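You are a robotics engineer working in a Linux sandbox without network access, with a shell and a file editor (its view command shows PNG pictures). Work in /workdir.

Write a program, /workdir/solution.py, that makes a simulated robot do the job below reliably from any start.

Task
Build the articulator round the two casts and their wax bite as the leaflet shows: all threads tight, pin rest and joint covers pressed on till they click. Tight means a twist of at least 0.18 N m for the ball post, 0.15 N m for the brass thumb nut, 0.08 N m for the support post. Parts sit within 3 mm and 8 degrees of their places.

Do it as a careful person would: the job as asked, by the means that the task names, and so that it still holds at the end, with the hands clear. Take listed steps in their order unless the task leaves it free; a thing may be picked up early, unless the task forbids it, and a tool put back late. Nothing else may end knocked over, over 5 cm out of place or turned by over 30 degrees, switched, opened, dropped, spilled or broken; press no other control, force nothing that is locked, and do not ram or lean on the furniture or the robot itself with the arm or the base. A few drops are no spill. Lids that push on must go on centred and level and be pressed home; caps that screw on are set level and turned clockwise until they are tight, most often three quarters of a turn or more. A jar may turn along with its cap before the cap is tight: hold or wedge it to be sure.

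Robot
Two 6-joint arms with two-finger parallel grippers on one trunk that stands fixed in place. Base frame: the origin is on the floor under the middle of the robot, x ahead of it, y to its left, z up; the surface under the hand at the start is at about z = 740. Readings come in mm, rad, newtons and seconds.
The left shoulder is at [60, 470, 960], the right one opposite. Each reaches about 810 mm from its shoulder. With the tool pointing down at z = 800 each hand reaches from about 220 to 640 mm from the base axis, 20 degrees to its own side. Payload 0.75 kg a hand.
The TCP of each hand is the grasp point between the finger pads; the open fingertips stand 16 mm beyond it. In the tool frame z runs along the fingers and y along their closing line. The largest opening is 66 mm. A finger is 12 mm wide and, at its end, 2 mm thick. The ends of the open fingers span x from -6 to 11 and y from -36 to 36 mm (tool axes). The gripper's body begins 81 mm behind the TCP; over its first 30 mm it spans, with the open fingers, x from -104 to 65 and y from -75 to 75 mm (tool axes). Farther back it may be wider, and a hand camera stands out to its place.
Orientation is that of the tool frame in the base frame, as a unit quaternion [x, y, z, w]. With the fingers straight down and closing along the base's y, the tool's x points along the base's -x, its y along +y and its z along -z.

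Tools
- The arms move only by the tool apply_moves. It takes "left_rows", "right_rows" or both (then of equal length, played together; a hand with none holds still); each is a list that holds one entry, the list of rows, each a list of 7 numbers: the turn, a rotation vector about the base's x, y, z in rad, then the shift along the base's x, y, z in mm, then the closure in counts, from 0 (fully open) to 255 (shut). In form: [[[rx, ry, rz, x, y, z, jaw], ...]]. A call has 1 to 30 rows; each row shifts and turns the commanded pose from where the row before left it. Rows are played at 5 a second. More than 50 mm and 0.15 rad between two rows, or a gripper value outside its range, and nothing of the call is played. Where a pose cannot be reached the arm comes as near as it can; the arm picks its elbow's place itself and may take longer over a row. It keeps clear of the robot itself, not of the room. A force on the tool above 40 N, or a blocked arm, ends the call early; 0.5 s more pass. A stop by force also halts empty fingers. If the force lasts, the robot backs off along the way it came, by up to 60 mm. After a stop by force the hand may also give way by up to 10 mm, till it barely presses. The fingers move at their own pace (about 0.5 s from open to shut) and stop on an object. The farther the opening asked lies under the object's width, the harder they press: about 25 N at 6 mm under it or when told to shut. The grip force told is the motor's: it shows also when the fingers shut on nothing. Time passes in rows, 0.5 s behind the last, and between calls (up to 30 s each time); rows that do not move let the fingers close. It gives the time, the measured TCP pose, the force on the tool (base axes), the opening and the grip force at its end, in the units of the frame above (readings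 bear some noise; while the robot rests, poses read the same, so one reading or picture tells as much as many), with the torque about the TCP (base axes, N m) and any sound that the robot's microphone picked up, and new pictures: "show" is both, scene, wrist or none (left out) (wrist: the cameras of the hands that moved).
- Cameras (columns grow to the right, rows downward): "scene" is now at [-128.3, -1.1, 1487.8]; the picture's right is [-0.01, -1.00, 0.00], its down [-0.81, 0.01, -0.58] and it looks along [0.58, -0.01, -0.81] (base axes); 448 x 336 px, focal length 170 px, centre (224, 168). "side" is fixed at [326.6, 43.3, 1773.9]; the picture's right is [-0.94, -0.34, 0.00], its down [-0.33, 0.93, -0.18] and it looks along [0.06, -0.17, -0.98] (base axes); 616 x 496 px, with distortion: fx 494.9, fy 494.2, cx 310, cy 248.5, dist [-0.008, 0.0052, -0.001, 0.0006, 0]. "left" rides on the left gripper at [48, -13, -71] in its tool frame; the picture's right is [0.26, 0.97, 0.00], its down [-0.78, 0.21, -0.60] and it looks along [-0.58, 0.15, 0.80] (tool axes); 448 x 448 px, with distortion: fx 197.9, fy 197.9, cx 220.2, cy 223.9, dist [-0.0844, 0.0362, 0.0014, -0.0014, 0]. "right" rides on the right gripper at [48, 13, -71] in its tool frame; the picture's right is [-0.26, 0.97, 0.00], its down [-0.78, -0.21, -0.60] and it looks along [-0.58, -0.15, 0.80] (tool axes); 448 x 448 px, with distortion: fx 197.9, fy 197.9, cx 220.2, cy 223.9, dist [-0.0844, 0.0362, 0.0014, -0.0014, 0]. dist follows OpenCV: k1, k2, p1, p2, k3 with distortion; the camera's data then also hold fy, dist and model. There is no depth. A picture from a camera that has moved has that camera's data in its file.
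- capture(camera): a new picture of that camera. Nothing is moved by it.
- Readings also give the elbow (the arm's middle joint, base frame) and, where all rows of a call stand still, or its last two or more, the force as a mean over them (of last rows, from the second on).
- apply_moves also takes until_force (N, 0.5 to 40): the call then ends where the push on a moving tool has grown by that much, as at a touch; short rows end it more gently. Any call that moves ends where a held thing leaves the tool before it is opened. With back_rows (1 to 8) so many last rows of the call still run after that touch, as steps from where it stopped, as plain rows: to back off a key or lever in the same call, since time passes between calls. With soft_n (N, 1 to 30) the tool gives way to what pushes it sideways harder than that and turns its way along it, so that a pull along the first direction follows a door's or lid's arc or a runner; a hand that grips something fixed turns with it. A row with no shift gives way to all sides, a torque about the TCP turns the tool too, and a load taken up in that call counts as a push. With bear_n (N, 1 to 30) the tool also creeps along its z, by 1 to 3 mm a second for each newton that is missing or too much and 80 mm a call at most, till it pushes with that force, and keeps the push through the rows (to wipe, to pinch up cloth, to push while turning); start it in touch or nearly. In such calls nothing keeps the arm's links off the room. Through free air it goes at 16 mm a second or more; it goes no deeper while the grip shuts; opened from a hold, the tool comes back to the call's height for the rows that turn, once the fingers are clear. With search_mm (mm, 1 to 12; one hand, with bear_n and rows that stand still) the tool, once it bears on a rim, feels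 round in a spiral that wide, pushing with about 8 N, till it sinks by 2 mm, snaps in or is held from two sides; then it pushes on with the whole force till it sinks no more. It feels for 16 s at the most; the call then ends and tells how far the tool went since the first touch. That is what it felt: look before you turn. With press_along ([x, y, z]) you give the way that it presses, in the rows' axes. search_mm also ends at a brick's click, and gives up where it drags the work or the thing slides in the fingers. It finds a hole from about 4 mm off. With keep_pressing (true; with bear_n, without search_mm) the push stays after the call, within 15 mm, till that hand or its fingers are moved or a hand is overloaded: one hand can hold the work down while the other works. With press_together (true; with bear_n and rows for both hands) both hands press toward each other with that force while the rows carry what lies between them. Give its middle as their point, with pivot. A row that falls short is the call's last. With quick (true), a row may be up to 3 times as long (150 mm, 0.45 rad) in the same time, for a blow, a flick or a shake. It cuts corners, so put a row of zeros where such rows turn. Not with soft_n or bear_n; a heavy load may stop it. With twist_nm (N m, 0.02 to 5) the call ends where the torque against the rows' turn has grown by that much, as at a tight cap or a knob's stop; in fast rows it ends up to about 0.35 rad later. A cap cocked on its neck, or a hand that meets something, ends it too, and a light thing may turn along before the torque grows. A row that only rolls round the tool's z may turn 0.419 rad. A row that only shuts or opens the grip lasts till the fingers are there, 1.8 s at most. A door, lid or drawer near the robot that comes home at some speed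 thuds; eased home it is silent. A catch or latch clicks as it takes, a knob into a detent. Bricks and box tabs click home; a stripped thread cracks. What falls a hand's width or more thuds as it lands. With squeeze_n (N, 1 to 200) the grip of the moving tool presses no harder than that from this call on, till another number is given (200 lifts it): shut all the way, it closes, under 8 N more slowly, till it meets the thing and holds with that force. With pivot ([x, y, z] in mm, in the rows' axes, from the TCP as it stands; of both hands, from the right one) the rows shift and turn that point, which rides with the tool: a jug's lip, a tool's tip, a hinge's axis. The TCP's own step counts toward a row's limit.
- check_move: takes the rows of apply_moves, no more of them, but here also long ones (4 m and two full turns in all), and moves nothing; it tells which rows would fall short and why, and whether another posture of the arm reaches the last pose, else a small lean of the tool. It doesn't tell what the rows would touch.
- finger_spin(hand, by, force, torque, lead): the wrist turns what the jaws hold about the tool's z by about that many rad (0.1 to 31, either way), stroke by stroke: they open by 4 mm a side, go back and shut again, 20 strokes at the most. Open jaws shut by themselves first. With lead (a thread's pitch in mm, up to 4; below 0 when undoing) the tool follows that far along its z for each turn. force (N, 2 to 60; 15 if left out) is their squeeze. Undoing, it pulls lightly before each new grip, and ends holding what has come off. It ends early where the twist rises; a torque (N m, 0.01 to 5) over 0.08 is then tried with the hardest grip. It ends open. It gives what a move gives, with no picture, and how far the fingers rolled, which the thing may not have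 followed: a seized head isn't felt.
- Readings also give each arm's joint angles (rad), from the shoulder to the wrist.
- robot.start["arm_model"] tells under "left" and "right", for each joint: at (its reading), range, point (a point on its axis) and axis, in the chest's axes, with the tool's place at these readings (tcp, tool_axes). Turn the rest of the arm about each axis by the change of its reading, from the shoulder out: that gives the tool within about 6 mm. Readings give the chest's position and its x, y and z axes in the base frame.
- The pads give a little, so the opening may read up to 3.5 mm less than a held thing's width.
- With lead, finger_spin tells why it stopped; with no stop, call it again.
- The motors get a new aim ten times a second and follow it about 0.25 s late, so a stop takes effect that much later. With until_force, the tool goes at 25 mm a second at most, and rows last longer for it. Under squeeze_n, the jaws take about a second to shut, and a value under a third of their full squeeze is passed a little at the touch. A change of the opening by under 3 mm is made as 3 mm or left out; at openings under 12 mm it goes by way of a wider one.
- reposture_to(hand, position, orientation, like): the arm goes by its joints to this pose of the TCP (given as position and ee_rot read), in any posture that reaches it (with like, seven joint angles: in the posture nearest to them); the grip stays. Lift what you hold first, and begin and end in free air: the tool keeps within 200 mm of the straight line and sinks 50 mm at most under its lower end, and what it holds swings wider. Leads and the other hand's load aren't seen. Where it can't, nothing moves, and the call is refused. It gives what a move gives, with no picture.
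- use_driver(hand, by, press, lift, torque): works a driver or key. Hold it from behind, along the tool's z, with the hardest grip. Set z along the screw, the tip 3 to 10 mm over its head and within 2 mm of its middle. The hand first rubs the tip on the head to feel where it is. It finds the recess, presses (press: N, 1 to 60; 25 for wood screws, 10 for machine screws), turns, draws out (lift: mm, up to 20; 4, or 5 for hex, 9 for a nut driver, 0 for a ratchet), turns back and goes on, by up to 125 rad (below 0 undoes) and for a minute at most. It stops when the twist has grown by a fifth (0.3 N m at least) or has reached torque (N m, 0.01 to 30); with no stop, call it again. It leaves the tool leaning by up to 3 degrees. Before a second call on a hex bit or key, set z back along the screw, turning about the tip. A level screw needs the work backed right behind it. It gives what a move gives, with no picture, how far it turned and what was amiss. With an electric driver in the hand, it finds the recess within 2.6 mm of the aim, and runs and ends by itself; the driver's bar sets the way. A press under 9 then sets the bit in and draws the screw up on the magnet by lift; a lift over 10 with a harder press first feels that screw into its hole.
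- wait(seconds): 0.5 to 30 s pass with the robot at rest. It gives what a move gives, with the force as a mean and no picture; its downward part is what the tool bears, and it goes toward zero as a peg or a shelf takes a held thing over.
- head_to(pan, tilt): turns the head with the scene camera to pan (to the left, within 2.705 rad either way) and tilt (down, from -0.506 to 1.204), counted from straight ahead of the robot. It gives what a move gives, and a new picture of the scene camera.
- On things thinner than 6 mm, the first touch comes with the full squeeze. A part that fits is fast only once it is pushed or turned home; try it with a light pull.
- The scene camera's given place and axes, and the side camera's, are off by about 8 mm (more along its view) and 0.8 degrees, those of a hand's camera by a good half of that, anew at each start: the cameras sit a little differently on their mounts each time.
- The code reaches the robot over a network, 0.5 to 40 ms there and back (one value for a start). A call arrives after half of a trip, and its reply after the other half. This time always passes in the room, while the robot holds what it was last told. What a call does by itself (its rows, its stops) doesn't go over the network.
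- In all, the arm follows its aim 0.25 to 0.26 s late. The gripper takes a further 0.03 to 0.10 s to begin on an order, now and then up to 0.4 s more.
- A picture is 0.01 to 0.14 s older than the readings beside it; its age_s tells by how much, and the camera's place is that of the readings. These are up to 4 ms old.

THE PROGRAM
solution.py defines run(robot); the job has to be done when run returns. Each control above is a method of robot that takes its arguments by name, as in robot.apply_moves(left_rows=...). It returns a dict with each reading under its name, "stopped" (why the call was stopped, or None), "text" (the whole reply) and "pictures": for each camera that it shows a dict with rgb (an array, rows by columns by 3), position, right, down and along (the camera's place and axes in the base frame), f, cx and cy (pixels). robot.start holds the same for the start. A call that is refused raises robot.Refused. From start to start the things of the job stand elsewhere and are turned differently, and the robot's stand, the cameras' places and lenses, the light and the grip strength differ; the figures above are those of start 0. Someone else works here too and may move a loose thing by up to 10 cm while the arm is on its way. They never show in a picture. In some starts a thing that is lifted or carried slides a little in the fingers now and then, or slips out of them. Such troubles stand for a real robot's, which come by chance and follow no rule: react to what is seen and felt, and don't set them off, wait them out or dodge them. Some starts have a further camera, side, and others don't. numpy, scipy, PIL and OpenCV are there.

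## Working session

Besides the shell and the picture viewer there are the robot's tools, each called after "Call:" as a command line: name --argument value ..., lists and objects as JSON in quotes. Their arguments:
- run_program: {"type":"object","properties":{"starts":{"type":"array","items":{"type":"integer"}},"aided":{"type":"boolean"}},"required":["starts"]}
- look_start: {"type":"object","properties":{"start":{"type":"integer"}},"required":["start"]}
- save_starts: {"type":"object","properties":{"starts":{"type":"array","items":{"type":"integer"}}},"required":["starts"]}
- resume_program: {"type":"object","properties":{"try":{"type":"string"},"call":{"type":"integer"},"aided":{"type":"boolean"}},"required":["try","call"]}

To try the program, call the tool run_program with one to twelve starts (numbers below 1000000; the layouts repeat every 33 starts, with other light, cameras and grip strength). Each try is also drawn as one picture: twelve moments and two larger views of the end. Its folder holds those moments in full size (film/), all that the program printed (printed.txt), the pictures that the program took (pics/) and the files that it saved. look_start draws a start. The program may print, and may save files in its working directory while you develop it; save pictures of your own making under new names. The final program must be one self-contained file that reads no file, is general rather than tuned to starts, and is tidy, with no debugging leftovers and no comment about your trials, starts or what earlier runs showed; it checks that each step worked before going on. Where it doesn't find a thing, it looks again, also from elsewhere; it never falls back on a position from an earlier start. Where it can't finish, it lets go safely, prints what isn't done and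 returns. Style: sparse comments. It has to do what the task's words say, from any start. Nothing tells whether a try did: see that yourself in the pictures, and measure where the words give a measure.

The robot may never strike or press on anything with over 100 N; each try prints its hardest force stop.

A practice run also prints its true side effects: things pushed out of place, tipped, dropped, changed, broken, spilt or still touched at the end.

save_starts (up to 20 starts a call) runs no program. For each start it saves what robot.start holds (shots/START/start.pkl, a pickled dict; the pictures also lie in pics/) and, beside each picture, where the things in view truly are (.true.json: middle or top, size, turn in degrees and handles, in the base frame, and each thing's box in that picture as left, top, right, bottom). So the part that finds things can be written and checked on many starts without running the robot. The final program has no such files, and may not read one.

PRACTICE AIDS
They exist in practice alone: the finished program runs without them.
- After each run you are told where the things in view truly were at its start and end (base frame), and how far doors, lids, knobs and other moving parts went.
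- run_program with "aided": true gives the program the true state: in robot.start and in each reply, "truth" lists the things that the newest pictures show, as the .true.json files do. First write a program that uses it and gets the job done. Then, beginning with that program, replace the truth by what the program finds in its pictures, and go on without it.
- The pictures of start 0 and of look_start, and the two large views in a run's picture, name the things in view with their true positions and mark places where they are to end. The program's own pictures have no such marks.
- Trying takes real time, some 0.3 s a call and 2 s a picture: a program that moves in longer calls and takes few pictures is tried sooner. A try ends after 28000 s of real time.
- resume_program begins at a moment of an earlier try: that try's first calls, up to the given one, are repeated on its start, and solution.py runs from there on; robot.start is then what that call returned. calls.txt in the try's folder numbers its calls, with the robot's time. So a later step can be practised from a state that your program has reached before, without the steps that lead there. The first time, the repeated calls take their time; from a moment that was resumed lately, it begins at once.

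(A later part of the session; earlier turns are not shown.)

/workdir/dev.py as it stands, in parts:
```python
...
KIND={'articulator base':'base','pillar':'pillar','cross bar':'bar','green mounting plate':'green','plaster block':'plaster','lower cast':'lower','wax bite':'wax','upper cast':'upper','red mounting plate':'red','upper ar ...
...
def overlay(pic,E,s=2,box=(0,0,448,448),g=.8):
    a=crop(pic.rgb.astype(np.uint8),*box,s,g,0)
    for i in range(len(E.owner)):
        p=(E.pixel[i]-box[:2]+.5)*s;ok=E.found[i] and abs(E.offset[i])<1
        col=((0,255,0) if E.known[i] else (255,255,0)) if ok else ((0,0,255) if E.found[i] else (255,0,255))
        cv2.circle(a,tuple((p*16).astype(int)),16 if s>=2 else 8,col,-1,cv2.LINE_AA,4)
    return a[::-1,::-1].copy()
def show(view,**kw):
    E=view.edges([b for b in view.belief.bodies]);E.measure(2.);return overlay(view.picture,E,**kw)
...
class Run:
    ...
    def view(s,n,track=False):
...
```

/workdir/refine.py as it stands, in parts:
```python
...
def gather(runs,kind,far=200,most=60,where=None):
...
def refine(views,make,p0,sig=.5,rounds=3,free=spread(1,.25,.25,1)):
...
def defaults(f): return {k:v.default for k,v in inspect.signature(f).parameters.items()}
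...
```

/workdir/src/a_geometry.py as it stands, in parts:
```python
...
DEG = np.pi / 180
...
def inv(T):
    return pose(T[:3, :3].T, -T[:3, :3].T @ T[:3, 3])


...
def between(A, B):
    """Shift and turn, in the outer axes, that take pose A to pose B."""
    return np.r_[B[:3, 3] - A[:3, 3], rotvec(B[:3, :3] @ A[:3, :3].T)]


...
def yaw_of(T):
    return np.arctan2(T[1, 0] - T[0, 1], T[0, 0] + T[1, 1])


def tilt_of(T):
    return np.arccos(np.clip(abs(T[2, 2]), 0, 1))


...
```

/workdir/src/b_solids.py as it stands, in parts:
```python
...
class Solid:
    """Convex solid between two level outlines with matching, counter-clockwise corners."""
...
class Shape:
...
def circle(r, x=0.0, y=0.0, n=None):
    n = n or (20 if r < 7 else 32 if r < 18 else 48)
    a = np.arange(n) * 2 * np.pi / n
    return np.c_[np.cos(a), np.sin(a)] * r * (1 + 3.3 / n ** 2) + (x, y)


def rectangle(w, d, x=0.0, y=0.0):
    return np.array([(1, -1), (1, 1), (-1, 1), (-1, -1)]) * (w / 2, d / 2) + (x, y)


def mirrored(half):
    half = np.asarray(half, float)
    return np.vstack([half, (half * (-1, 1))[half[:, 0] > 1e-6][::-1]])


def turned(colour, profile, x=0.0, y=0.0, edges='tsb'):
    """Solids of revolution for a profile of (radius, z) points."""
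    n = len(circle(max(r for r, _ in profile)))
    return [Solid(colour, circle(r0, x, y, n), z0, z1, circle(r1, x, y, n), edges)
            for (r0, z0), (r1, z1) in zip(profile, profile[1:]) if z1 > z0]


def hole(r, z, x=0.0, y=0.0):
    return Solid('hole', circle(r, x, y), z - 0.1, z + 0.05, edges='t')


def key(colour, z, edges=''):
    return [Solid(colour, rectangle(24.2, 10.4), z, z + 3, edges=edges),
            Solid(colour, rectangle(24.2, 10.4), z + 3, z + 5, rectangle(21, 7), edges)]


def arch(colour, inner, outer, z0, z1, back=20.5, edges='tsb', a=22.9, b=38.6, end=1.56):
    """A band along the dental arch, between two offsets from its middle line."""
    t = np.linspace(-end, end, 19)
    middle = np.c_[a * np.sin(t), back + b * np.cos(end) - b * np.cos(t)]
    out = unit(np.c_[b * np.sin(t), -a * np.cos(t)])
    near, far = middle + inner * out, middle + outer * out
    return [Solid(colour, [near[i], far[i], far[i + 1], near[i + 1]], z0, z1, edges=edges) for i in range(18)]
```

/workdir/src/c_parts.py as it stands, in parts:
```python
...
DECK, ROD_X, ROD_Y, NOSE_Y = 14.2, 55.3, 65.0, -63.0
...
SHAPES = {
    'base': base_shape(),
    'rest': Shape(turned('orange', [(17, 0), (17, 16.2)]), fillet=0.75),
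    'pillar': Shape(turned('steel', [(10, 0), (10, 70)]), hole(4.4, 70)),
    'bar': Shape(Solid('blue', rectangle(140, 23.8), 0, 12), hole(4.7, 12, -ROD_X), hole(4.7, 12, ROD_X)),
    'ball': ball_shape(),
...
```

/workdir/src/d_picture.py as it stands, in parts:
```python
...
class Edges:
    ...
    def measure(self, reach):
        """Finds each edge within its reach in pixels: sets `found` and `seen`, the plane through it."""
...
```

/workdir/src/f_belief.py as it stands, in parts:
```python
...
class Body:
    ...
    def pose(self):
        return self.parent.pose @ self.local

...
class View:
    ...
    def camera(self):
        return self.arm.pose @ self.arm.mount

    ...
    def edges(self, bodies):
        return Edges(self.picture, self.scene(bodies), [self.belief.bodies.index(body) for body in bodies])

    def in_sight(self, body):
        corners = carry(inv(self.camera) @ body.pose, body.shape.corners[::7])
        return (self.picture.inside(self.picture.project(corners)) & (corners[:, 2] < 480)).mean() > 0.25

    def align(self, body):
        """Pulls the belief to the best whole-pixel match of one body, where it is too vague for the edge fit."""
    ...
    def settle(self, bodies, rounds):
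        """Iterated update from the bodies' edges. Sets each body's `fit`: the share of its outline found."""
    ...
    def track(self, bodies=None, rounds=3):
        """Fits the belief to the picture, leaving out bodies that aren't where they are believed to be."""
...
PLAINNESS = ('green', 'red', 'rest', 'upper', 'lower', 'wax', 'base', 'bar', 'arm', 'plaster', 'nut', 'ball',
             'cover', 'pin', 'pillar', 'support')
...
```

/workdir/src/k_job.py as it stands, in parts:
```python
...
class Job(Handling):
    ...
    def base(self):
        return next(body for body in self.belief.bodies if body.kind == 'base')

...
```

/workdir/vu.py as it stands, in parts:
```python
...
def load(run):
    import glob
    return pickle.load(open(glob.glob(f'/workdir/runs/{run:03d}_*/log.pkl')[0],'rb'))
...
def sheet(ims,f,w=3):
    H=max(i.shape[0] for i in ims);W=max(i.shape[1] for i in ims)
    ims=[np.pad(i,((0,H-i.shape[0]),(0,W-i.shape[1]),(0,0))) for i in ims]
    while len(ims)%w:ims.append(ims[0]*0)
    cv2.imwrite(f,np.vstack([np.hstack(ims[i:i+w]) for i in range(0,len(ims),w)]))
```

```bash
cd /workdir; cat vu.py | head -30; cat > t13.py <<'E'
from dev import *
r=Run('021')
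for n in list(range(589,616))+[675,754]:
    o=r.log[n-r.off][2]
    t={KIND[x['name']]+str(int(x['foot_top_z'][0])):x['yaw'] for x in o.get('truth',[]) if x['name'] in KIND and KIND[x['name']] in ('base','red','plaster','upper','wax','lower','green','arm')}
    kw=r.log[n-r.off][1]
    print(n,r.log[n-r.off][0][:5],'q5 %.3f'%o['right_joint angles'][6],'tz %.2f'%o['right_ft_torque'][2],'w%.1f'%o['right_gripper_width'],t if n in(589,594,595,599,600,601,602,603,604,614,675,754) else '')
E
python t13.py
```

```text
import numpy as np, cv2, pickle
def load(run):
    import glob
    return pickle.load(open(glob.glob(f'/workdir/runs/{run:03d}_*/log.pkl')[0],'rb'))
def shots(log):
    out=[];last=log[0][2]
    for n,kw,o in log[1:]:
        if 'left_position' in o:last=o
        if n=='capture':
            h=kw['camera'];out.append(dict(h=h,pic=o['pictures'][h],read=last,tag=o.get('tag'),truth=o.get('truth')))
    return out
def crop(rgb,x0,y0,x1,y1,s,gamma=1,grid=20):
    a=rgb[y0:y1,x0:x1,::-1].astype(np.float32)/255
    a=cv2.resize(a,None,fx=s,fy=s,interpolation=cv2.INTER_CUBIC).clip(0,1)**gamma
    a=(a*255).astype(np.uint8).copy()
    if grid:
        for x in range(-(-x0//grid)*grid,x1,grid):
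            X=int((x-x0+.5)*s);cv2.line(a,(X,0),(X,8),(0,255,255));cv2.putText(a,str(x),(X-10,20),0,.35,(0,255,255))
            for y in range(-(-y0//grid)*grid,y1,grid): cv2.circle(a,(X,int((y-y0+.5)*s)),1,(0,255,255),-1)
        for y in range(-(-y0//grid)*grid,y1,grid):
            Y=int((y-y0+.5)*s);cv2.line(a,(0,Y),(8,Y),(0,255,255));cv2.putText(a,str(y),(10,Y+4),0,.35,(0,255,255))
    return a
def sheet(ims,f,w=3):
    H=max(i.shape[0] for i in ims);W=max(i.shape[1] for i in ims)
    ims=[np.pad(i,((0,H-i.shape[0]),(0,W-i.shape[1]),(0,0))) for i in ims]
    while len(ims)%w:ims.append(ims[0]*0)
    cv2.imwrite(f,np.vstack([np.hstack(ims[i:i+w]) for i in range(0,len(ims),w)]))
589 apply q5 0.028 tz 0.09 w28.3 {'base740': -131.0, 'green755': -133.0, 'plaster833': -137.0, 'lower782': -134.0, 'wax802': -134.0, 'upper809': -136.0, 'plaster765': -134.0, 'red850': -138.0, 'arm860': -130.0}
590 apply q5 2.625 tz 0.06 w28.3 
591 apply q5 2.625 tz 0.00 w51.4 
592 apply q5 -2.693 tz -0.03 w51.4 
593 apply q5 -2.691 tz -0.01 w51.4 
594 apply q5 -2.690 tz -0.02 w51.4 {'base740': -131.0, 'green755': -133.0, 'plaster833': -137.0, 'lower782': -134.0, 'wax802': -134.0, 'upper809': -136.0, 'plaster765': -134.0, 'red850': -138.0, 'arm860': -130.0}
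595 apply q5 -2.691 tz 0.00 w51.4 {'base740': -131.0, 'green755': -133.0, 'plaster833': -137.0, 'lower782': -134.0, 'wax802': -134.0, 'upper809': -136.0, 'plaster765': -134.0, 'red850': -138.0, 'arm860': -130.0}
596 apply q5 -2.691 tz 0.02 w28.6 
597 apply q5 -1.660 tz -0.10 w28.3 
598 apply q5 -1.667 tz -0.04 w51.1 
599 repos q5 -1.667 tz 0.04 w51.1 {'base740': -131.0, 'green755': -133.0, 'plaster833': -137.0, 'lower782': -134.0, 'wax802': -134.0, 'upper809': -136.0, 'plaster765': -134.0, 'red850': -138.0, 'arm860': -130.0}
600 apply q5 0.002 tz 0.00 w51.1 {'base740': -131.0, 'green755': -133.0, 'plaster833': -137.0, 'lower782': -134.0, 'wax802': -134.0, 'upper809': -136.0, 'plaster765': -134.0, 'red850': -138.0, 'arm860': -130.0}
601 apply q5 -0.002 tz 0.00 w51.4 {'base740': -131.0, 'green755': -133.0, 'plaster833': -137.0, 'lower782': -134.0, 'wax802': -135.0, 'upper809': -136.0, 'plaster765': -134.0, 'red850': -139.0, 'arm860': -130.0}
602 apply q5 -0.005 tz -0.02 w51.1 {'base740': -131.0, 'green755': -133.0, 'plaster833': -137.0, 'lower782': -134.0, 'wax802': -135.0, 'upper809': -136.0, 'plaster765': -134.0, 'red850': -139.0, 'arm860': -130.0}
603 apply q5 -0.005 tz 0.01 w51.1 {'base740': -131.0, 'green755': -133.0, 'plaster833': -137.0, 'lower782': -134.0, 'wax802': -135.0, 'upper809': -136.0, 'plaster765': -134.0, 'red850': -139.0, 'arm860': -130.0}
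604 apply q5 -0.005 tz -0.03 w28.3 {'base740': -131.0, 'green755': -133.0, 'plaster833': -137.0, 'lower782': -134.0, 'wax802': -134.0, 'upper809': -136.0, 'plaster765': -134.0, 'red850': -139.0, 'arm860': -131.0}
605 apply q5 -0.009 tz 0.00 w28.3 
606 apply q5 -0.009 tz 0.14 w28.3 
607 apply q5 0.007 tz 0.14 w28.3 
608 apply q5 0.021 tz 0.14 w28.3 
609 apply q5 0.042 tz 0.18 w28.3 
610 apply q5 0.059 tz 0.22 w28.3 
611 apply q5 0.084 tz 0.30 w28.3 
612 apply q5 0.106 tz 0.33 w28.3 
613 apply q5 0.124 tz 0.00 w40.1 
614 apply q5 0.119 tz -0.03 w40.3 {'base740': -131.0, 'green755': -133.0, 'plaster833': -137.0, 'lower782': -134.0, 'wax802': -134.0, 'upper809': -136.0, 'plaster765': -134.0, 'red850': -139.0, 'arm860': -130.0}
615 apply q5 -0.115 tz 0.00 w34.3 
675 apply q5 0.178 tz -0.03 w29.0 {'base740': -131.0, 'green755': -133.0, 'plaster833': -139.0, 'lower782': -135.0, 'wax802': -136.0, 'upper809': -138.0, 'plaster765': -134.0, 'red850': -140.0, 'arm860': -131.0}
754 apply q5 0.049 tz 0.00 w45.4 {'base740': -131.0, 'green755': -133.0, 'plaster833': -139.0, 'lower782': -135.0, 'wax802': -136.0, 'upper809': -138.0, 'plaster765': -134.0, 'red850': -139.0, 'arm860': -131.0}
```

```bash
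cd /workdir; cat > t13.py <<'E'
from dev import *
r=Run('021')
ims=[]
for n in (602,614,675,522):
    v=r.view(n,True);ims.append(show(v,s=1.6))
    B=v.job.base.pose
    print(n,[(b.kind,round(b.fit,2),b.lost,round(yaw_of(inv(B)@b.pose)/DEG,1)) for b in v.belief.bodies if b.fit is not None and b in v.job.seated])
sheet(ims,'v/a.png',2)
E
python t13.py
```

```text
602 [('rest', np.float64(0.99), False, np.float64(59.5)), ('plaster', np.float64(1.0), False, np.float64(1.0)), ('red', np.float64(0.74), False, np.float64(1.0)), ('plaster', np.float64(1.0), False, np.float64(-5.9)), ('arm', np.float64(0.59), False, np.float64(0.8)), ('bar', np.float64(0.88), False, np.float64(178.1)), ('ball', np.float64(0.94), False, np.float64(89.8)), ('ball', np.float64(0.77), False, np.float64(105.6)), ('pillar', np.float64(0.63), False, np.float64(42.7))]
614 [('rest', np.float64(0.87), False, np.float64(59.5)), ('plaster', np.float64(1.0), False, np.float64(0.4)), ('red', np.float64(1.0), False, np.float64(0.9)), ('plaster', np.float64(0.98), False, np.float64(-6.0)), ('arm', np.float64(0.63), False, np.float64(0.8)), ('bar', np.float64(0.73), False, np.float64(178.3)), ('ball', np.float64(0.81), False, np.float64(89.8)), ('pillar', np.float64(0.64), False, np.float64(42.3))]
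675 [('green', np.float64(0.03), True, np.float64(-1.9)), ('rest', np.float64(0.44), True, np.float64(59.5)), ('wax', np.float64(0.1), True, np.float64(1.9)), ('upper', np.float64(0.38), True, np.float64(-4.2)), ('plaster', np.float64(0.42), True, np.float64(-2.8)), ('nut', np.float64(0.35), True, np.float64(-164.6)), ('red', np.float64(0.43), True, np.float64(0.5)), ('lower', np.float64(0.11), True, np.float64(-1.5)), ('plaster', np.float64(0.31), True, np.float64(-7.0)), ('arm', np.float64(0.39), True, np.float64(0.8)), ('bar', np.float64(0.16), True, np.float64(-179.2)), ('ball', np.float64(0.12), True, np.float64(89.8)), ('ball', np.float64(0.21), True, np.float64(105.2)), ('pillar', np.float64(0.31), True, np.float64(41.0)), ('pillar', np.float64(0.25), True, np.float64(72.6))]
522 [('green', np.float64(0.94), False, np.float64(-1.9)), ('rest', np.float64(0.94), False, np.float64(59.5)), ('red', np.float64(0.83), False, np.float64(-2.9)), ('plaster', np.float64(0.98), False, np.float64(-2.0)), ('arm', np.float64(0.49), False, np.float64(-0.0)), ('bar', np.float64(0.87), False, np.float64(179.8)), ('ball', np.float64(0.63), False, np.float64(105.9)), ('pillar', np.float64(0.7), False, np.float64(43.3))]
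```

View /workdir/v/a.png

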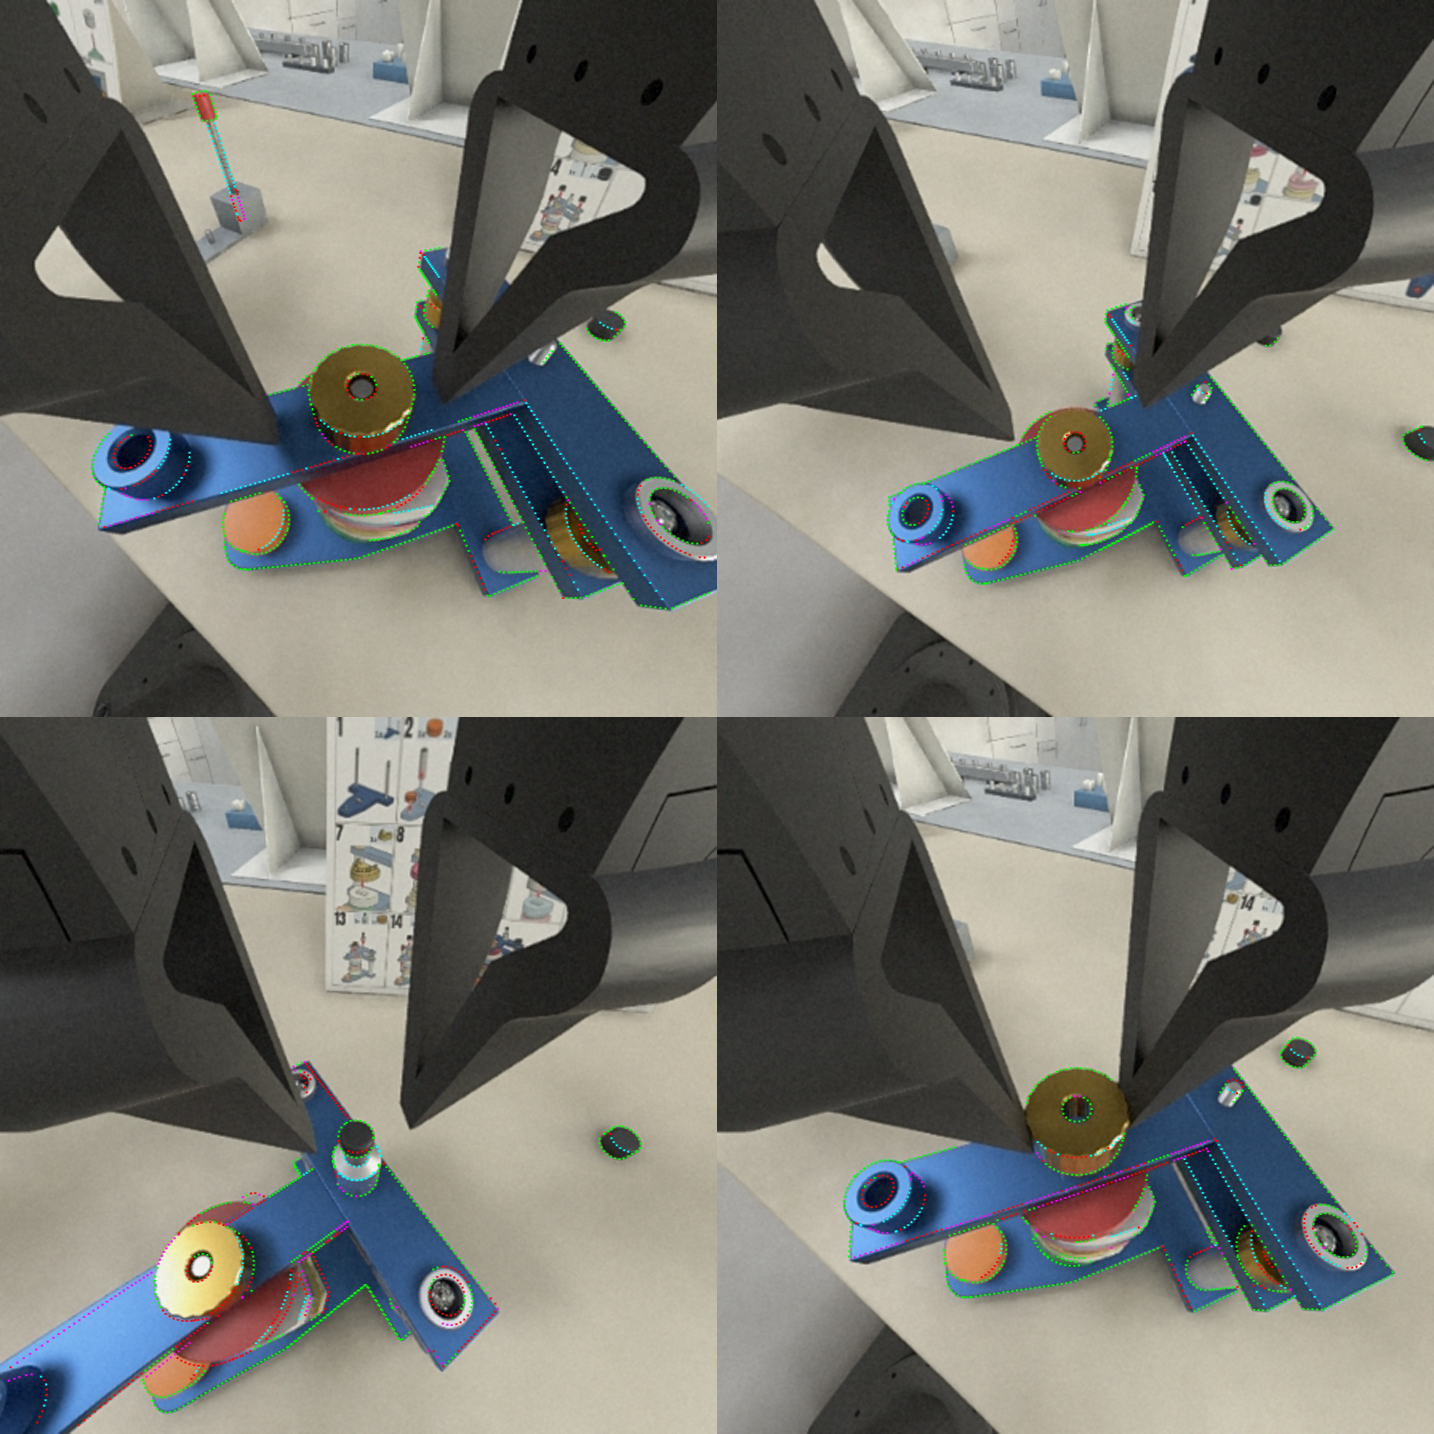

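```bash
cd /workdir; cat > t13.py <<'E'
from dev import *
r=Run('021')
for n,side,st,_ in r.L:
    if not 640<n<684: continue
    v=r.view(n);a=v.arm;B=v.belief;before=v.camera.copy();b0=v.job.base.pose.copy()
    B.P[a.slot[5],a.slot[5]]+=(3*DEG)**2
    v.track(rounds=8)
    o=r.log[n-r.off][2];tb=[x['yaw'] for x in o.get('truth',[]) if x['name']=='articulator base']
    print(n,side[0],'q5 %.2f'%a.q[5],'err5 %.1f -> %.1f'%(st['arms'][side=='right']['error'][5]/DEG,a.error[5]/DEG),'base yaw %.1f %.1f'%(yaw_of(b0)/DEG,yaw_of(v.job.base.pose)/DEG),tb,v.job.base.fit and round(v.job.base.fit,2),sum(b.lost for b in B.bodies))
for n in range(656,676):
    o=r.log[n-r.off][2];print(n,'q5 %.3f'%o['right_joint angles'][6],'tz %.2f'%o['right_ft_torque'][2],'w%.1f'%o['right_gripper_width'],end='; ')
E
python t13.py
```

```text
644 r q5 -2.68 err5 0.7 -> 0.7 base yaw -131.6 -131.6 [-131.0] 1.0 4
645 r q5 -2.69 err5 0.7 -> 0.4 base yaw -131.7 -131.7 [-131.0] 0.99 6
646 r q5 -2.69 err5 0.7 -> 0.8 base yaw -131.8 -131.8 [-131.0] 1.0 5
651 r q5 -2.68 err5 0.7 -> 0.5 base yaw -131.8 -131.8 [-131.0] 0.94 6
652 r q5 -2.68 err5 0.7 -> 0.7 base yaw -132.0 -132.0 [-131.0] 0.97 5
653 r q5 -2.68 err5 0.7 -> 0.7 base yaw -132.0 -132.0 [-131.0] 0.97 5
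654 r q5 -2.68 err5 0.7 -> 0.7 base yaw -132.0 -132.0 [-131.0] 0.93 5
659 r q5 -0.01 err5 0.7 -> 0.8 base yaw -132.0 -131.8 [-131.0] 0.99 7
660 r q5 -0.01 err5 0.7 -> 0.6 base yaw -131.7 -131.7 [-131.0] 0.43 16
661 r q5 -0.01 err5 0.7 -> 0.7 base yaw -131.7 -131.7 [-131.0] 1.0 8
662 r q5 -0.01 err5 0.7 -> 0.7 base yaw -131.7 -131.7 [-131.0] 0.99 8
675 r q5 0.18 err5 0.7 -> 0.7 base yaw -131.7 -131.7 [-131.0] 0.41 16
678 l q5 0.04 err5 -6.5 -> -6.4 base yaw -131.8 -131.8 [-131.0] None 13
679 l q5 0.04 err5 -6.5 -> -6.4 base yaw -131.8 -131.8 [-131.0] None 13
680 l q5 -0.01 err5 -6.5 -> -6.3 base yaw -131.8 -131.8 [-131.0] None 13
681 l q5 -0.01 err5 -6.5 -> -6.2 base yaw -131.8 -131.8 [-131.0] None 13
682 l q5 0.02 err5 -6.5 -> -6.5 base yaw -131.8 -131.8 [-131.0] None 13
683 l q5 0.06 err5 -6.5 -> -6.4 base yaw -131.8 -132.0 [-131.0] 1.0 6
656 q5 -2.546 tz -0.15 w17.0; 657 q5 -2.559 tz -0.01 w40.1; 658 q5 -2.559 tz 0.00 w40.1; 659 q5 -0.007 tz 0.08 w40.1; 660 q5 -0.007 tz -0.01 w40.1; 661 q5 -0.009 tz -0.06 w40.1; 662 q5 -0.012 tz -0.01 w40.1; 663 q5 -0.012 tz 0.00 w16.8; 664 q5 -0.010 tz 0.00 w16.8; 665 q5 -0.009 tz 0.13 w16.8; 666 q5 0.010 tz 0.16 w17.0; 667 q5 0.028 tz 0.17 w17.0; 668 q5 0.047 tz 0.12 w17.0; 669 q5 0.058 tz 0.14 w17.0; 670 q5 0.091 tz 0.08 w17.0; 671 q5 0.117 tz 0.11 w17.0; 672 q5 0.147 tz 0.09 w17.0; 673 q5 0.176 tz 0.19 w17.0; 674 q5 0.178 tz 0.00 w29.0; 675 q5 0.178 tz -0.03 w29.0; 
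```

```bash
cd /workdir; cat > t13.py <<'E'
from dev import *
r=Run('021')
for n in (660,675):
    v=r.view(n);B=v.belief;Bp=v.job.base.pose
    print(n,[(b.kind,b.lost,(inv(Bp)@b.pose)[:3,3].round(1).tolist(),round(tilt_of(b.pose)/DEG,1)) for b in v.job.seated])
    bodies=[b for b in B.bodies if v.in_sight(b)]
    c0=v.camera.copy()
    for b in sorted(bodies, key=lambda body: PLAINNESS.index(body.kind)):
        c=inv(v.job.base.pose)@v.camera;v.align(b);d=between(c,inv(v.job.base.pose)@v.camera)
        if np.abs(d).max()>1e-6:print('align',b.kind,d[:3],d[3:]/DEG)
    v.settle(bodies,3);print([(b.kind,b.fit and round(float(b.fit),2)) for b in bodies])
E
python t13.py
```

```text
660 [('rest', False, [0.1, -62.8, 15.2], np.float64(0.9)), ('pillar', False, [-55.9, 65.2, 15.8], np.float64(1.3)), ('pillar', False, [55.8, 65.4, 17.1], np.float64(5.7)), ('bar', np.False_, [-1.2, 66.0, 100.9], np.float64(19.0)), ('ball', True, [-55.3, 65.2, 97.8], np.float64(0.1)), ('ball', True, [56.0, 65.1, 97.9], np.float64(4.1)), ('green', True, [-0.5, -0.2, 15.9], np.float64(1.3)), ('plaster', False, [1.9, 1.7, 43.1], np.float64(3.1)), ('lower', True, [-0.7, 0.1, 38.2], np.float64(5.4)), ('wax', False, [1.3, -3.2, 60.4], np.float64(13.9)), ('upper', False, [-0.7, 3.0, 56.7], np.float64(7.6)), ('plaster', False, [0.7, -0.6, 96.3], np.float64(1.2)), ('red', np.False_, [1.8, 1.2, 112.5], np.float64(4.9)), ('arm', False, [1.3, 0.7, 121.4], np.float64(0.6)), ('nut', np.True_, [1.3, 0.6, 131.1], np.float64(0.4))]
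align bar [ 0.01 -0.02 -0.01] [-0. -0.  0.]
[('green', None), ('rest', 0.99), ('wax', None), ('upper', 0.24), ('plaster', 0.81), ('nut', 0.35), ('red', 0.84), ('lower', None), ('plaster', 0.84), ('cover', None), ('cover', 0.98), ('support', 0.72), ('arm', 0.5), ('base', 1.0), ('bar', 0.65), ('ball', None), ('ball', None), ('pin', None), ('pillar', None), ('pillar', None)]
675 [('rest', False, [0.1, -62.8, 15.2], np.float64(0.9)), ('pillar', True, [-55.9, 65.2, 15.8], np.float64(1.3)), ('pillar', True, [55.9, 65.4, 16.8], np.float64(5.7)), ('bar', np.False_, [-1.6, 67.8, 101.2], np.float64(23.8)), ('ball', True, [-55.3, 65.2, 97.8], np.float64(0.1)), ('ball', np.False_, [55.5, 64.4, 98.1], np.float64(4.4)), ('green', np.True_, [-0.5, -0.2, 15.9], np.float64(1.3)), ('plaster', False, [1.8, 1.6, 42.2], np.float64(3.3)), ('lower', np.True_, [-0.7, 0.1, 38.2], np.float64(5.4)), ('wax', True, [1.4, -3.3, 60.2], np.float64(14.7)), ('upper', False, [3.0, 4.7, 45.8], np.float64(3.9)), ('plaster', False, [0.8, -0.7, 96.0], np.float64(0.7)), ('red', False, [1.9, 1.1, 112.2], np.float64(5.6)), ('arm', False, [1.5, 0.8, 120.5], np.float64(0.6)), ('nut', np.True_, [1.3, 0.5, 131.0], np.float64(0.4))]
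[('green', None), ('rest', 0.92), ('wax', None), ('upper', 0.38), ('plaster', None), ('nut', 0.35), ('red', 0.43), ('lower', None), ('plaster', 0.31), ('cover', None), ('cover', 0.99), ('support', 0.82), ('arm', 0.39), ('base', 1.0), ('bar', None), ('ball', None), ('ball', None), ('pin', None), ('pillar', None), ('pillar', None)]
```

```bash
cd /workdir; cat > t13.py <<'E'
from dev import *
seen={}
for s in range(33):
  for c in ('side','scene','left','right'):
    f=f'/workdir/shots/{s}/pics/000_{c}.true.json'
    if os.path.exists(f):
        for x in json.load(open(f))['things']:
            if x['name'] in KIND: seen.setdefault(x['name'],[]).append(x['size'])
for k,v in seen.items(): print(k,np.min(v,0),np.max(v,0),(SHAPES[KIND[k]].high-SHAPES[KIND[k]].low).round(1))
r=Run('021');ims=[]
for n in (486,489,491,513,516,617):
    v=r.view(n,True)
    b=[b for b in v.belief.bodies if b.kind==('arm' if n<500 else 'nut' if n<600 else 'support')][0]
    E=v.edges([b]);E.measure(2.)
    c=E.pixel.mean(0).astype(int);h=130 if n<500 else 52
    c=np.clip(c,h,448-h);ims.append(overlay(v.picture,E,s=520/(2*h),box=(*(c-h),*(c+h))))
sheet(ims,'v/a.png',3)
E
python t13.py
```

```text
articulator base [144. 165. 108.] [144. 165. 108.] [144.  165.8 108. ]
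pillar [20. 20. 70.] [20. 20. 70.] [20.1 20.1 70. ]
cross bar [140.  24.  12.] [140.  24.  12.] [140.   23.8  12. ]
green mounting plate [56. 56. 15.] [56. 56. 15.] [56.1 56.1 15. ]
plaster block [58. 52. 22.] [58. 52. 22.] [58.1 52.  22. ]
lower cast [58. 52. 24.] [58. 52. 24.] [58.1 52.  23.5]
wax bite [59. 45. 11.] [59. 45. 11.] [59.4 45.  11. ]
upper cast [58. 52. 29.] [58. 52. 29.] [58.1 52.  29. ]
red mounting plate [56. 56. 32.] [56. 56. 32.] [56.1 56.1 32. ]
upper arm [140. 155.  22.] [140. 155.  22.] [140.  154.9  21. ]
guide pin [ 16.  16. 131.] [ 16.  16. 131.] [ 16.1  16.1 131. ]
ball post [26. 26. 36.] [26. 26. 36.] [25.5 25.5 35.4]
pin rest [34. 34. 16.] [34. 34. 16.] [34.1 34.1 16.2]
```

View /workdir/v/a.png

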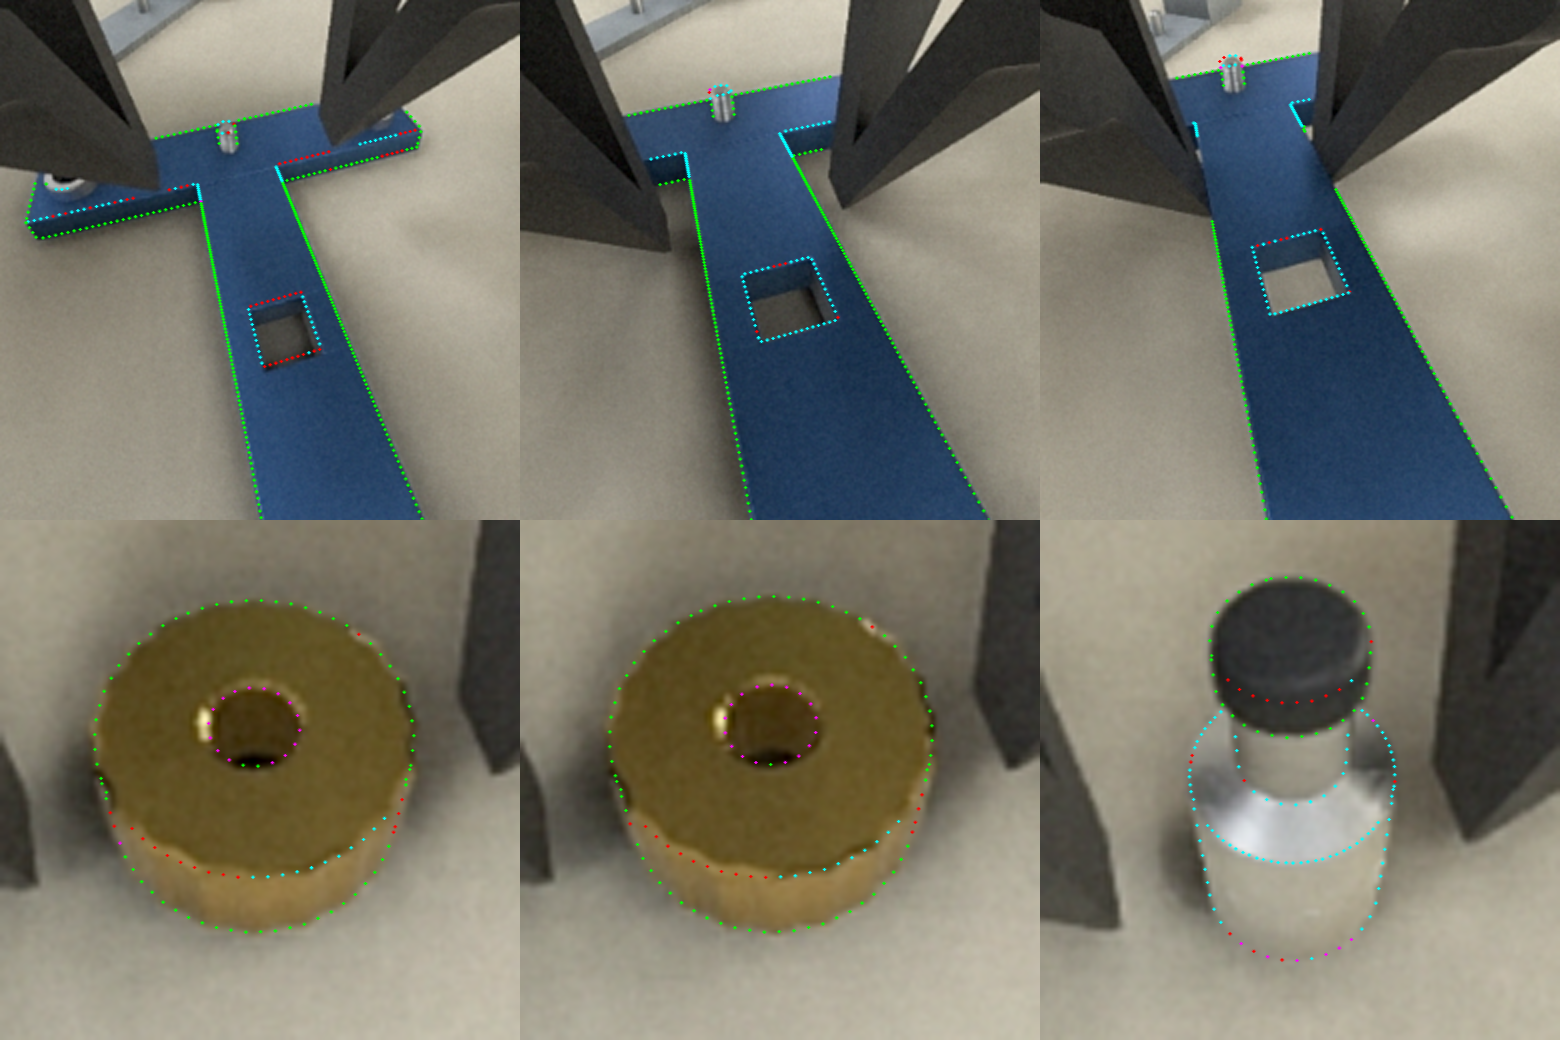

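```bash
cd /workdir; cat > t9.py <<'E'
from refine import *
def arm(cw=140,cd=27,cy=64.6,sw=27.2,ny=-76.8,h=10,g=14,gy=0,br=9.8,bh=22,by=-63,hr=4.7,sr=3.2,sh=19,rr=8.7,rh=16,ri=6.1,rx=55.3,ry=65,fillet=.5):
    rings = [turned('mirror', [(rr,h), (rr,rh)], x, ry, 't') + [hole(ri,rh, x, ry)] for x in (-rx, rx)]
    return Shape(Solid('blue', rectangle(cw,cd, 0,cy), 0, h),Solid('blue', rectangle(sw,56-ny, 0,(56+ny)/2), 0, h),
                 Solid('gap', rectangle(g,g,0,gy), h-.1,h+.05, edges='t'),turned('blue', [(br,h), (br,bh)], 0, by), hole(hr,bh, 0, by),
                 turned('mirror', [(sr,h), (sr,sh)], 0, ry, 'ts'), *rings,fillet=fillet)
def nut(r=14.7,h=13.7,hr=4.3,fillet=.3): return Shape(turned('brass', [(r, 0), (r,h)]), Solid('mirror',circle(hr),h-.1,h+.05,edges='t'),fillet=fillet)
def ball(r=12.7,h=12.7,r2=8.9,h2=22.7,br=5.6,bz=30.2,fillet=.3):
    a = np.linspace(-0.9, 1.45, 7)
    return Shape(turned('brass', [(r, 0), (r,h), (r2,h), (r2,h2)]),turned('mirror', list(zip(br * np.cos(a), bz + br * np.sin(a)))),fillet=fillet)
def support(r=8.9,h=22,r2=4.6,h2=24,h3=36,r3=5.8,h4=40.3,fillet=.3): return Shape(turned('steel', [(r, 0), (r,h), (r2,h2), (r2,h3)]),turned('black', [(r3,h3), (r3,h4)]),fillet=fillet)
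def cover(r=12.8,h=15.9,fillet=.5): return Shape(turned('black', [(r,0),(r,h)]),fillet=fillet)
def pin(r=3.75,h=111.8,r2=8,h2=131,fillet=.3): return Shape(turned('steel', [(1.5, 0), (r, 4), (r,h)]), turned('red', [(r2,h), (r2,h2)]),fillet=fillet)
loose=lambda b:not isinstance(b.parent,Body)
if __name__=='__main__':
  for k in sys.argv[1:]:
    R={'ball':['015','016','018'],'arm':['020','021']}.get(k,['021'])
    f=globals()[k];print(k,end=' ');refine(gather(R,k,most=30,far=230,where=loose),f,defaults(f),sig=dict(cw=.01,bh=.1,h2=.01 if k=='pin' else .5,gy=.01,ry=.1,rx=.1),rounds=4)
E
(python t9.py arm nut support > o1 2>&1 &  python t9.py ball cover pin > o2 2>&1; wait); cat o1 o2
```

```text
arm 24 views good 0.73 swell -0.00 {'cw': (140.0, 0.01), 'cd': (27.49, 0.14), 'cy': (64.86, 0.11), 'sw': (27.72, 0.05), 'ny': (-76.59, 0.15), 'h': (9.88, 0.07), 'g': (13.87, 0.07), 'gy': (-0.0, 0.01), 'br': (9.54, 0.05), 'bh': (21.84, 0.08), 'by': (-63.55, 0.17), 'hr': (4.41, 0.05), 'sr': (3.22, 0.05), 'sh': (19.27, 0.14), 'rr': (8.63, 0.23), 'rh': (15.73, 0.16), 'ri': (6.0, 0.23), 'rx': (55.3, 0.09), 'ry': (64.98, 0.1), 'fillet': (0.44, 0.1)}
nut 15 views good 0.61 swell -0.00 {'r': (14.62, 0.04), 'h': (13.89, 0.14), 'hr': (4.51, 0.05), 'fillet': (0.12, 0.14)}
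support 18 views good 0.73 swell -0.01 {'r': (8.97, 0.04), 'h': (22.09, 0.1), 'r2': (4.86, 0.04), 'h2': (25.05, 0.13), 'h3': (36.05, 0.09), 'r3': (5.71, 0.03), 'h4': (40.27, 0.09), 'fillet': (-0.01, 0.02)}
ball 29 views good 0.55 swell -0.01 {'r': (12.6, 0.03), 'h': (12.58, 0.08), 'r2': (8.8, 0.02), 'h2': (22.86, 0.08), 'br': (5.35, 0.02), 'bz': (29.63, 0.07), 'fillet': (0.15, 0.04)}
cover 18 views good 0.72 swell -0.00 {'r': (12.79, 0.03), 'h': (17.07, 0.12), 'fillet': (1.1, 0.13)}
pin 11 views good 0.68 swell 0.02 {'r': (3.95, 0.03), 'h': (110.95, 0.16), 'r2': (7.91, 0.05), 'h2': (131.0, 0.01), 'fillet': (0.16, 0.17)}
```

```bash
cd /workdir; cat > t13.py <<'E'
from t9 import *
SHAPES['ball']=ball(12.6,12.6,8.8,22.9,5.35,29.7,.15);SHAPES['cover']=cover(12.8,17,1.1);SHAPES['pin']=pin(3.95,111,7.9,131,.15)
ims=[]
for k,R,N in (('ball',['016','018'],4),('cover',['021'],2),('pin',['021'],2),('wax',['019'],4)):
  V=gather(R,k,most=N,far=150 if k!='pin' else 200,where=loose)
  for v,b in V[:N]:
    E=v.edges([b]);E.measure(2.)
    c=((E.pixel.min(0)+E.pixel.max(0))/2).astype(int);h=int(np.ptp(E.pixel,axis=0).max()*.6)
    c=np.clip(c,h,448-h);ims.append(overlay(v.picture,E,s=390/(2*h),box=(*(c-h),*(c+h))))
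sheet(ims,'v/a.png',4)
E
python t13.py
```

```text
(no output)
```

View /workdir/v/a.png

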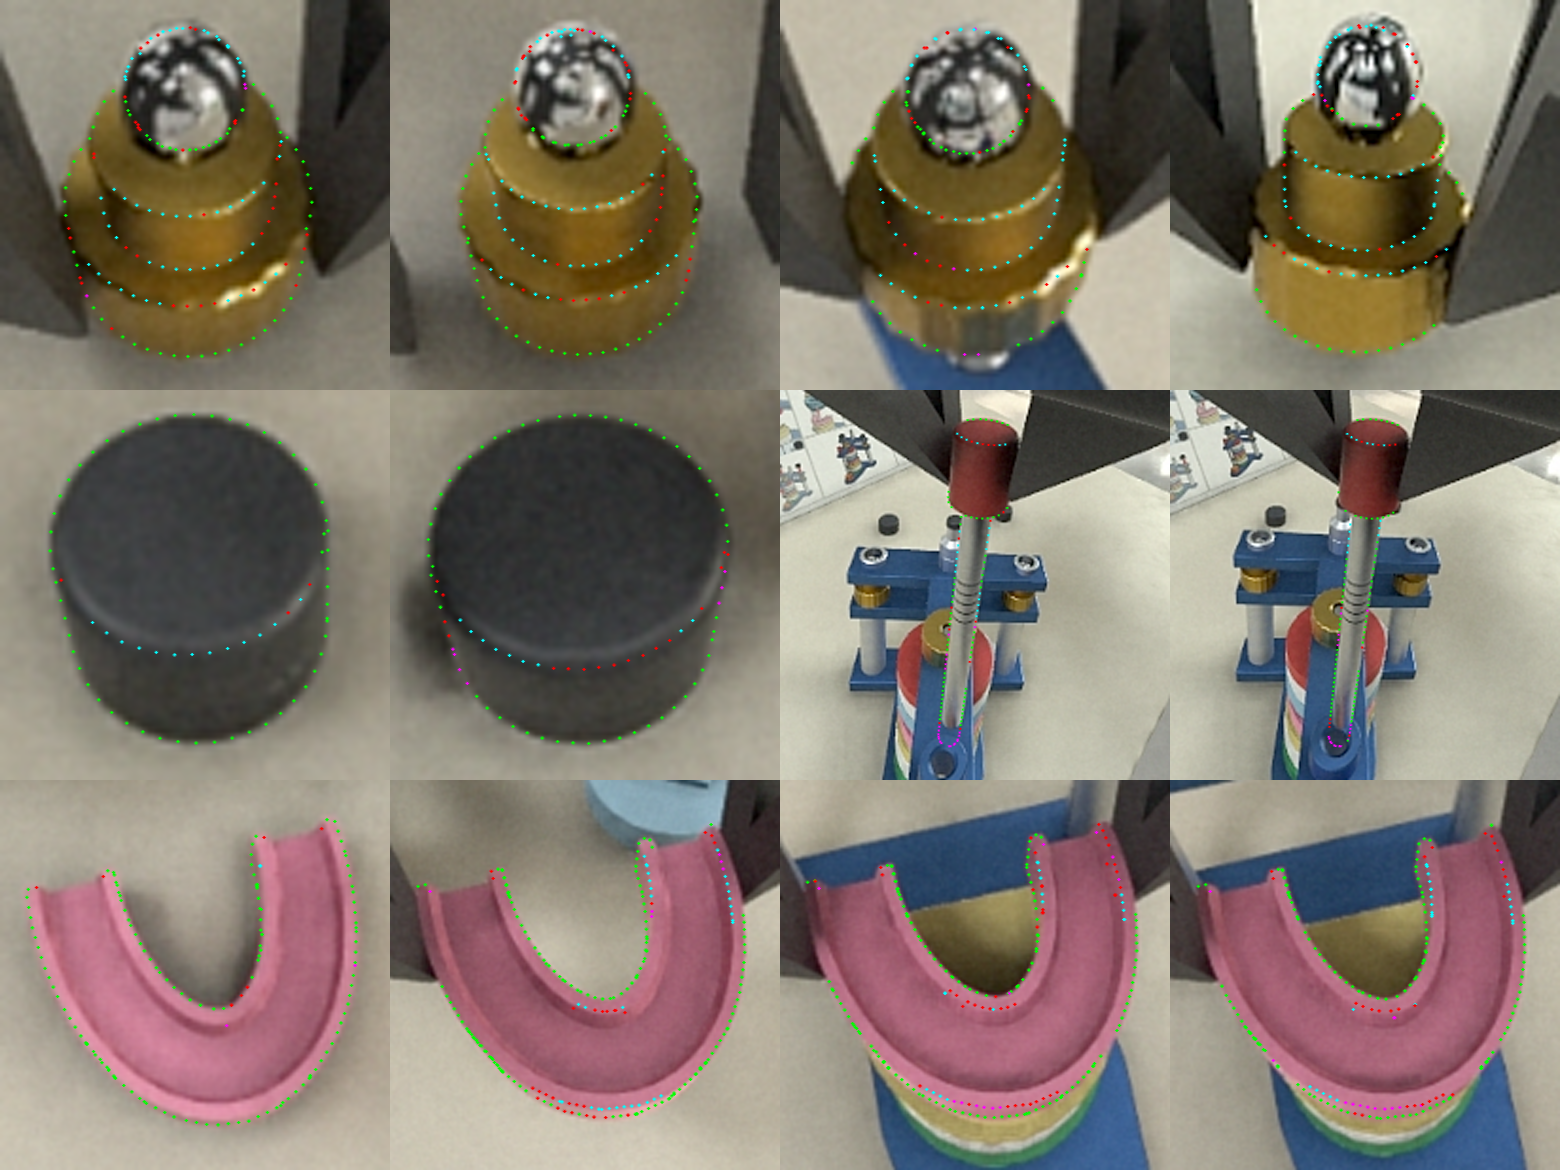

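```bash
cd /workdir; cat > t13.py <<'E'
from t9 import *
def ball(r=12.7,h=12.7,r2=8.9,h2=23,fillet=.3):
    a = np.linspace(-0.9, 1.45, 7)
    return Shape(turned('brass', [(r, 0), (r,h), (r2,h), (r2,h2)]),turned('mirror', list(zip(6 * np.cos(a), 30 + 6 * np.sin(a))),edges=''),fillet=fillet)
def pin(r=3.95,h=111,r2=7.9,c=9,fillet=.15): return Shape(turned('steel', [(1, 0), (r, c), (r,h)]), turned('red', [(r2,h), (r2,131)]),fillet=fillet)
def wax(i0=-9.4,i1=-7.4,o0=4.8,o1=6.8,h=11,back=20.5,a=22.9,b=38.6,end=1.56,fillet=.3):
    k=dict(back=back,a=a,b=b,end=end)
    return Shape(arch('pink',i0,i1,0,h,**k),arch('pink',o0,o1,0,h,**k),arch('pink',-8,6,4,7,edges='',**k),fillet=fillet)
def red(r=28,h=9.7,fillet=.3): return Shape(turned('red', [(r, 0), (r,h)]), Solid('mirror', rectangle(12, 12), h, 16, edges=''),Solid('mirror', rectangle(12, 12), 16, 18.5, rectangle(8, 8), ''),turned('mirror', [(3.9, 18.5), (3.9, 32)]),fillet=fillet)
def green(r=28,h=10,fillet=.3): return Shape(turned('green', [(r, 0), (r,h)]), key('green', 10),fillet=fillet)
def bar(d=23.8,h=12,hr=4.7,fillet=.3): return Shape(Solid('blue', rectangle(140,d), 0,h), hole(hr,h, -ROD_X), hole(hr,h, ROD_X),fillet=fillet)
def plaster(w=29.05,y0=8.6,b=33.8,y1=19.9,x2=22,y2=26.8,h=17,fillet=.3):
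    a = np.linspace(0, np.pi / 2, 15)
    return Shape(Solid('white',mirrored([*np.c_[w * np.sin(a),y0-b * np.cos(a)], (w-.05,y1), (x2,y2)]), 0,h), key('white', 17),fillet=fillet)
for k in sys.argv[1:]:
    R={'ball':['015','016','018'],'pin':['021'],'bar':['015'],'red':['019','020']}.get(k,['019'])
    f=globals()[k];print(k,end=' ');refine(gather(R,k,most=25,far=230,where=loose),f,defaults(f),sig=dict(end=.03,back=.05,c=3,h=.1 if k=='wax' else .5,y2=.05),rounds=4)
E
(python t13.py ball pin wax bar > o1 2>&1 &  python t13.py red green plaster > o2 2>&1; wait); cat o1 o2
```

```text
ball 24 views good 0.63 swell -0.01 {'r': (12.62, 0.03), 'h': (12.71, 0.08), 'r2': (8.79, 0.03), 'h2': (23.16, 0.09), 'fillet': (0.22, 0.09)}
pin 11 views good 0.72 swell 0.01 {'r': (3.98, 0.03), 'h': (110.71, 0.17), 'r2': (7.95, 0.05), 'c': (15.56, 0.64), 'fillet': (0.29, 0.17)}
wax 24 views good 0.77 swell -0.05 {'i0': (-9.54, 0.18), 'i1': (-6.81, 0.18), 'o0': (4.66, 0.18), 'o1': (6.9, 0.18), 'h': (10.81, 0.07), 'back': (20.5, 0.05), 'a': (22.81, 0.17), 'b': (38.47, 0.18), 'end': (1.57, 0.0), 'fillet': (0.11, 0.07)}
bar 25 views good 0.87 swell 0.03 {'d': (23.67, 0.04), 'h': (11.57, 0.07), 'hr': (4.71, 0.02), 'fillet': (-0.2, 0.07)}
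red 22 views good 0.79 swell -0.01 {'r': (28.03, 0.04), 'h': (9.79, 0.06), 'fillet': (0.36, 0.08)}
green 25 views good 0.88 swell -0.00 {'r': (28.15, 0.05), 'h': (9.41, 0.08), 'fillet': (0.36, 0.07)}
plaster 25 views good 0.86 swell -0.01 {'w': (29.18, 0.04), 'y0': (8.96, 0.12), 'b': (34.28, 0.12), 'y1': (19.68, 0.09), 'x2': (22.1, 0.08), 'y2': (26.82, 0.05), 'h': (16.67, 0.08), 'fillet': (0.02, 0.09)}
```

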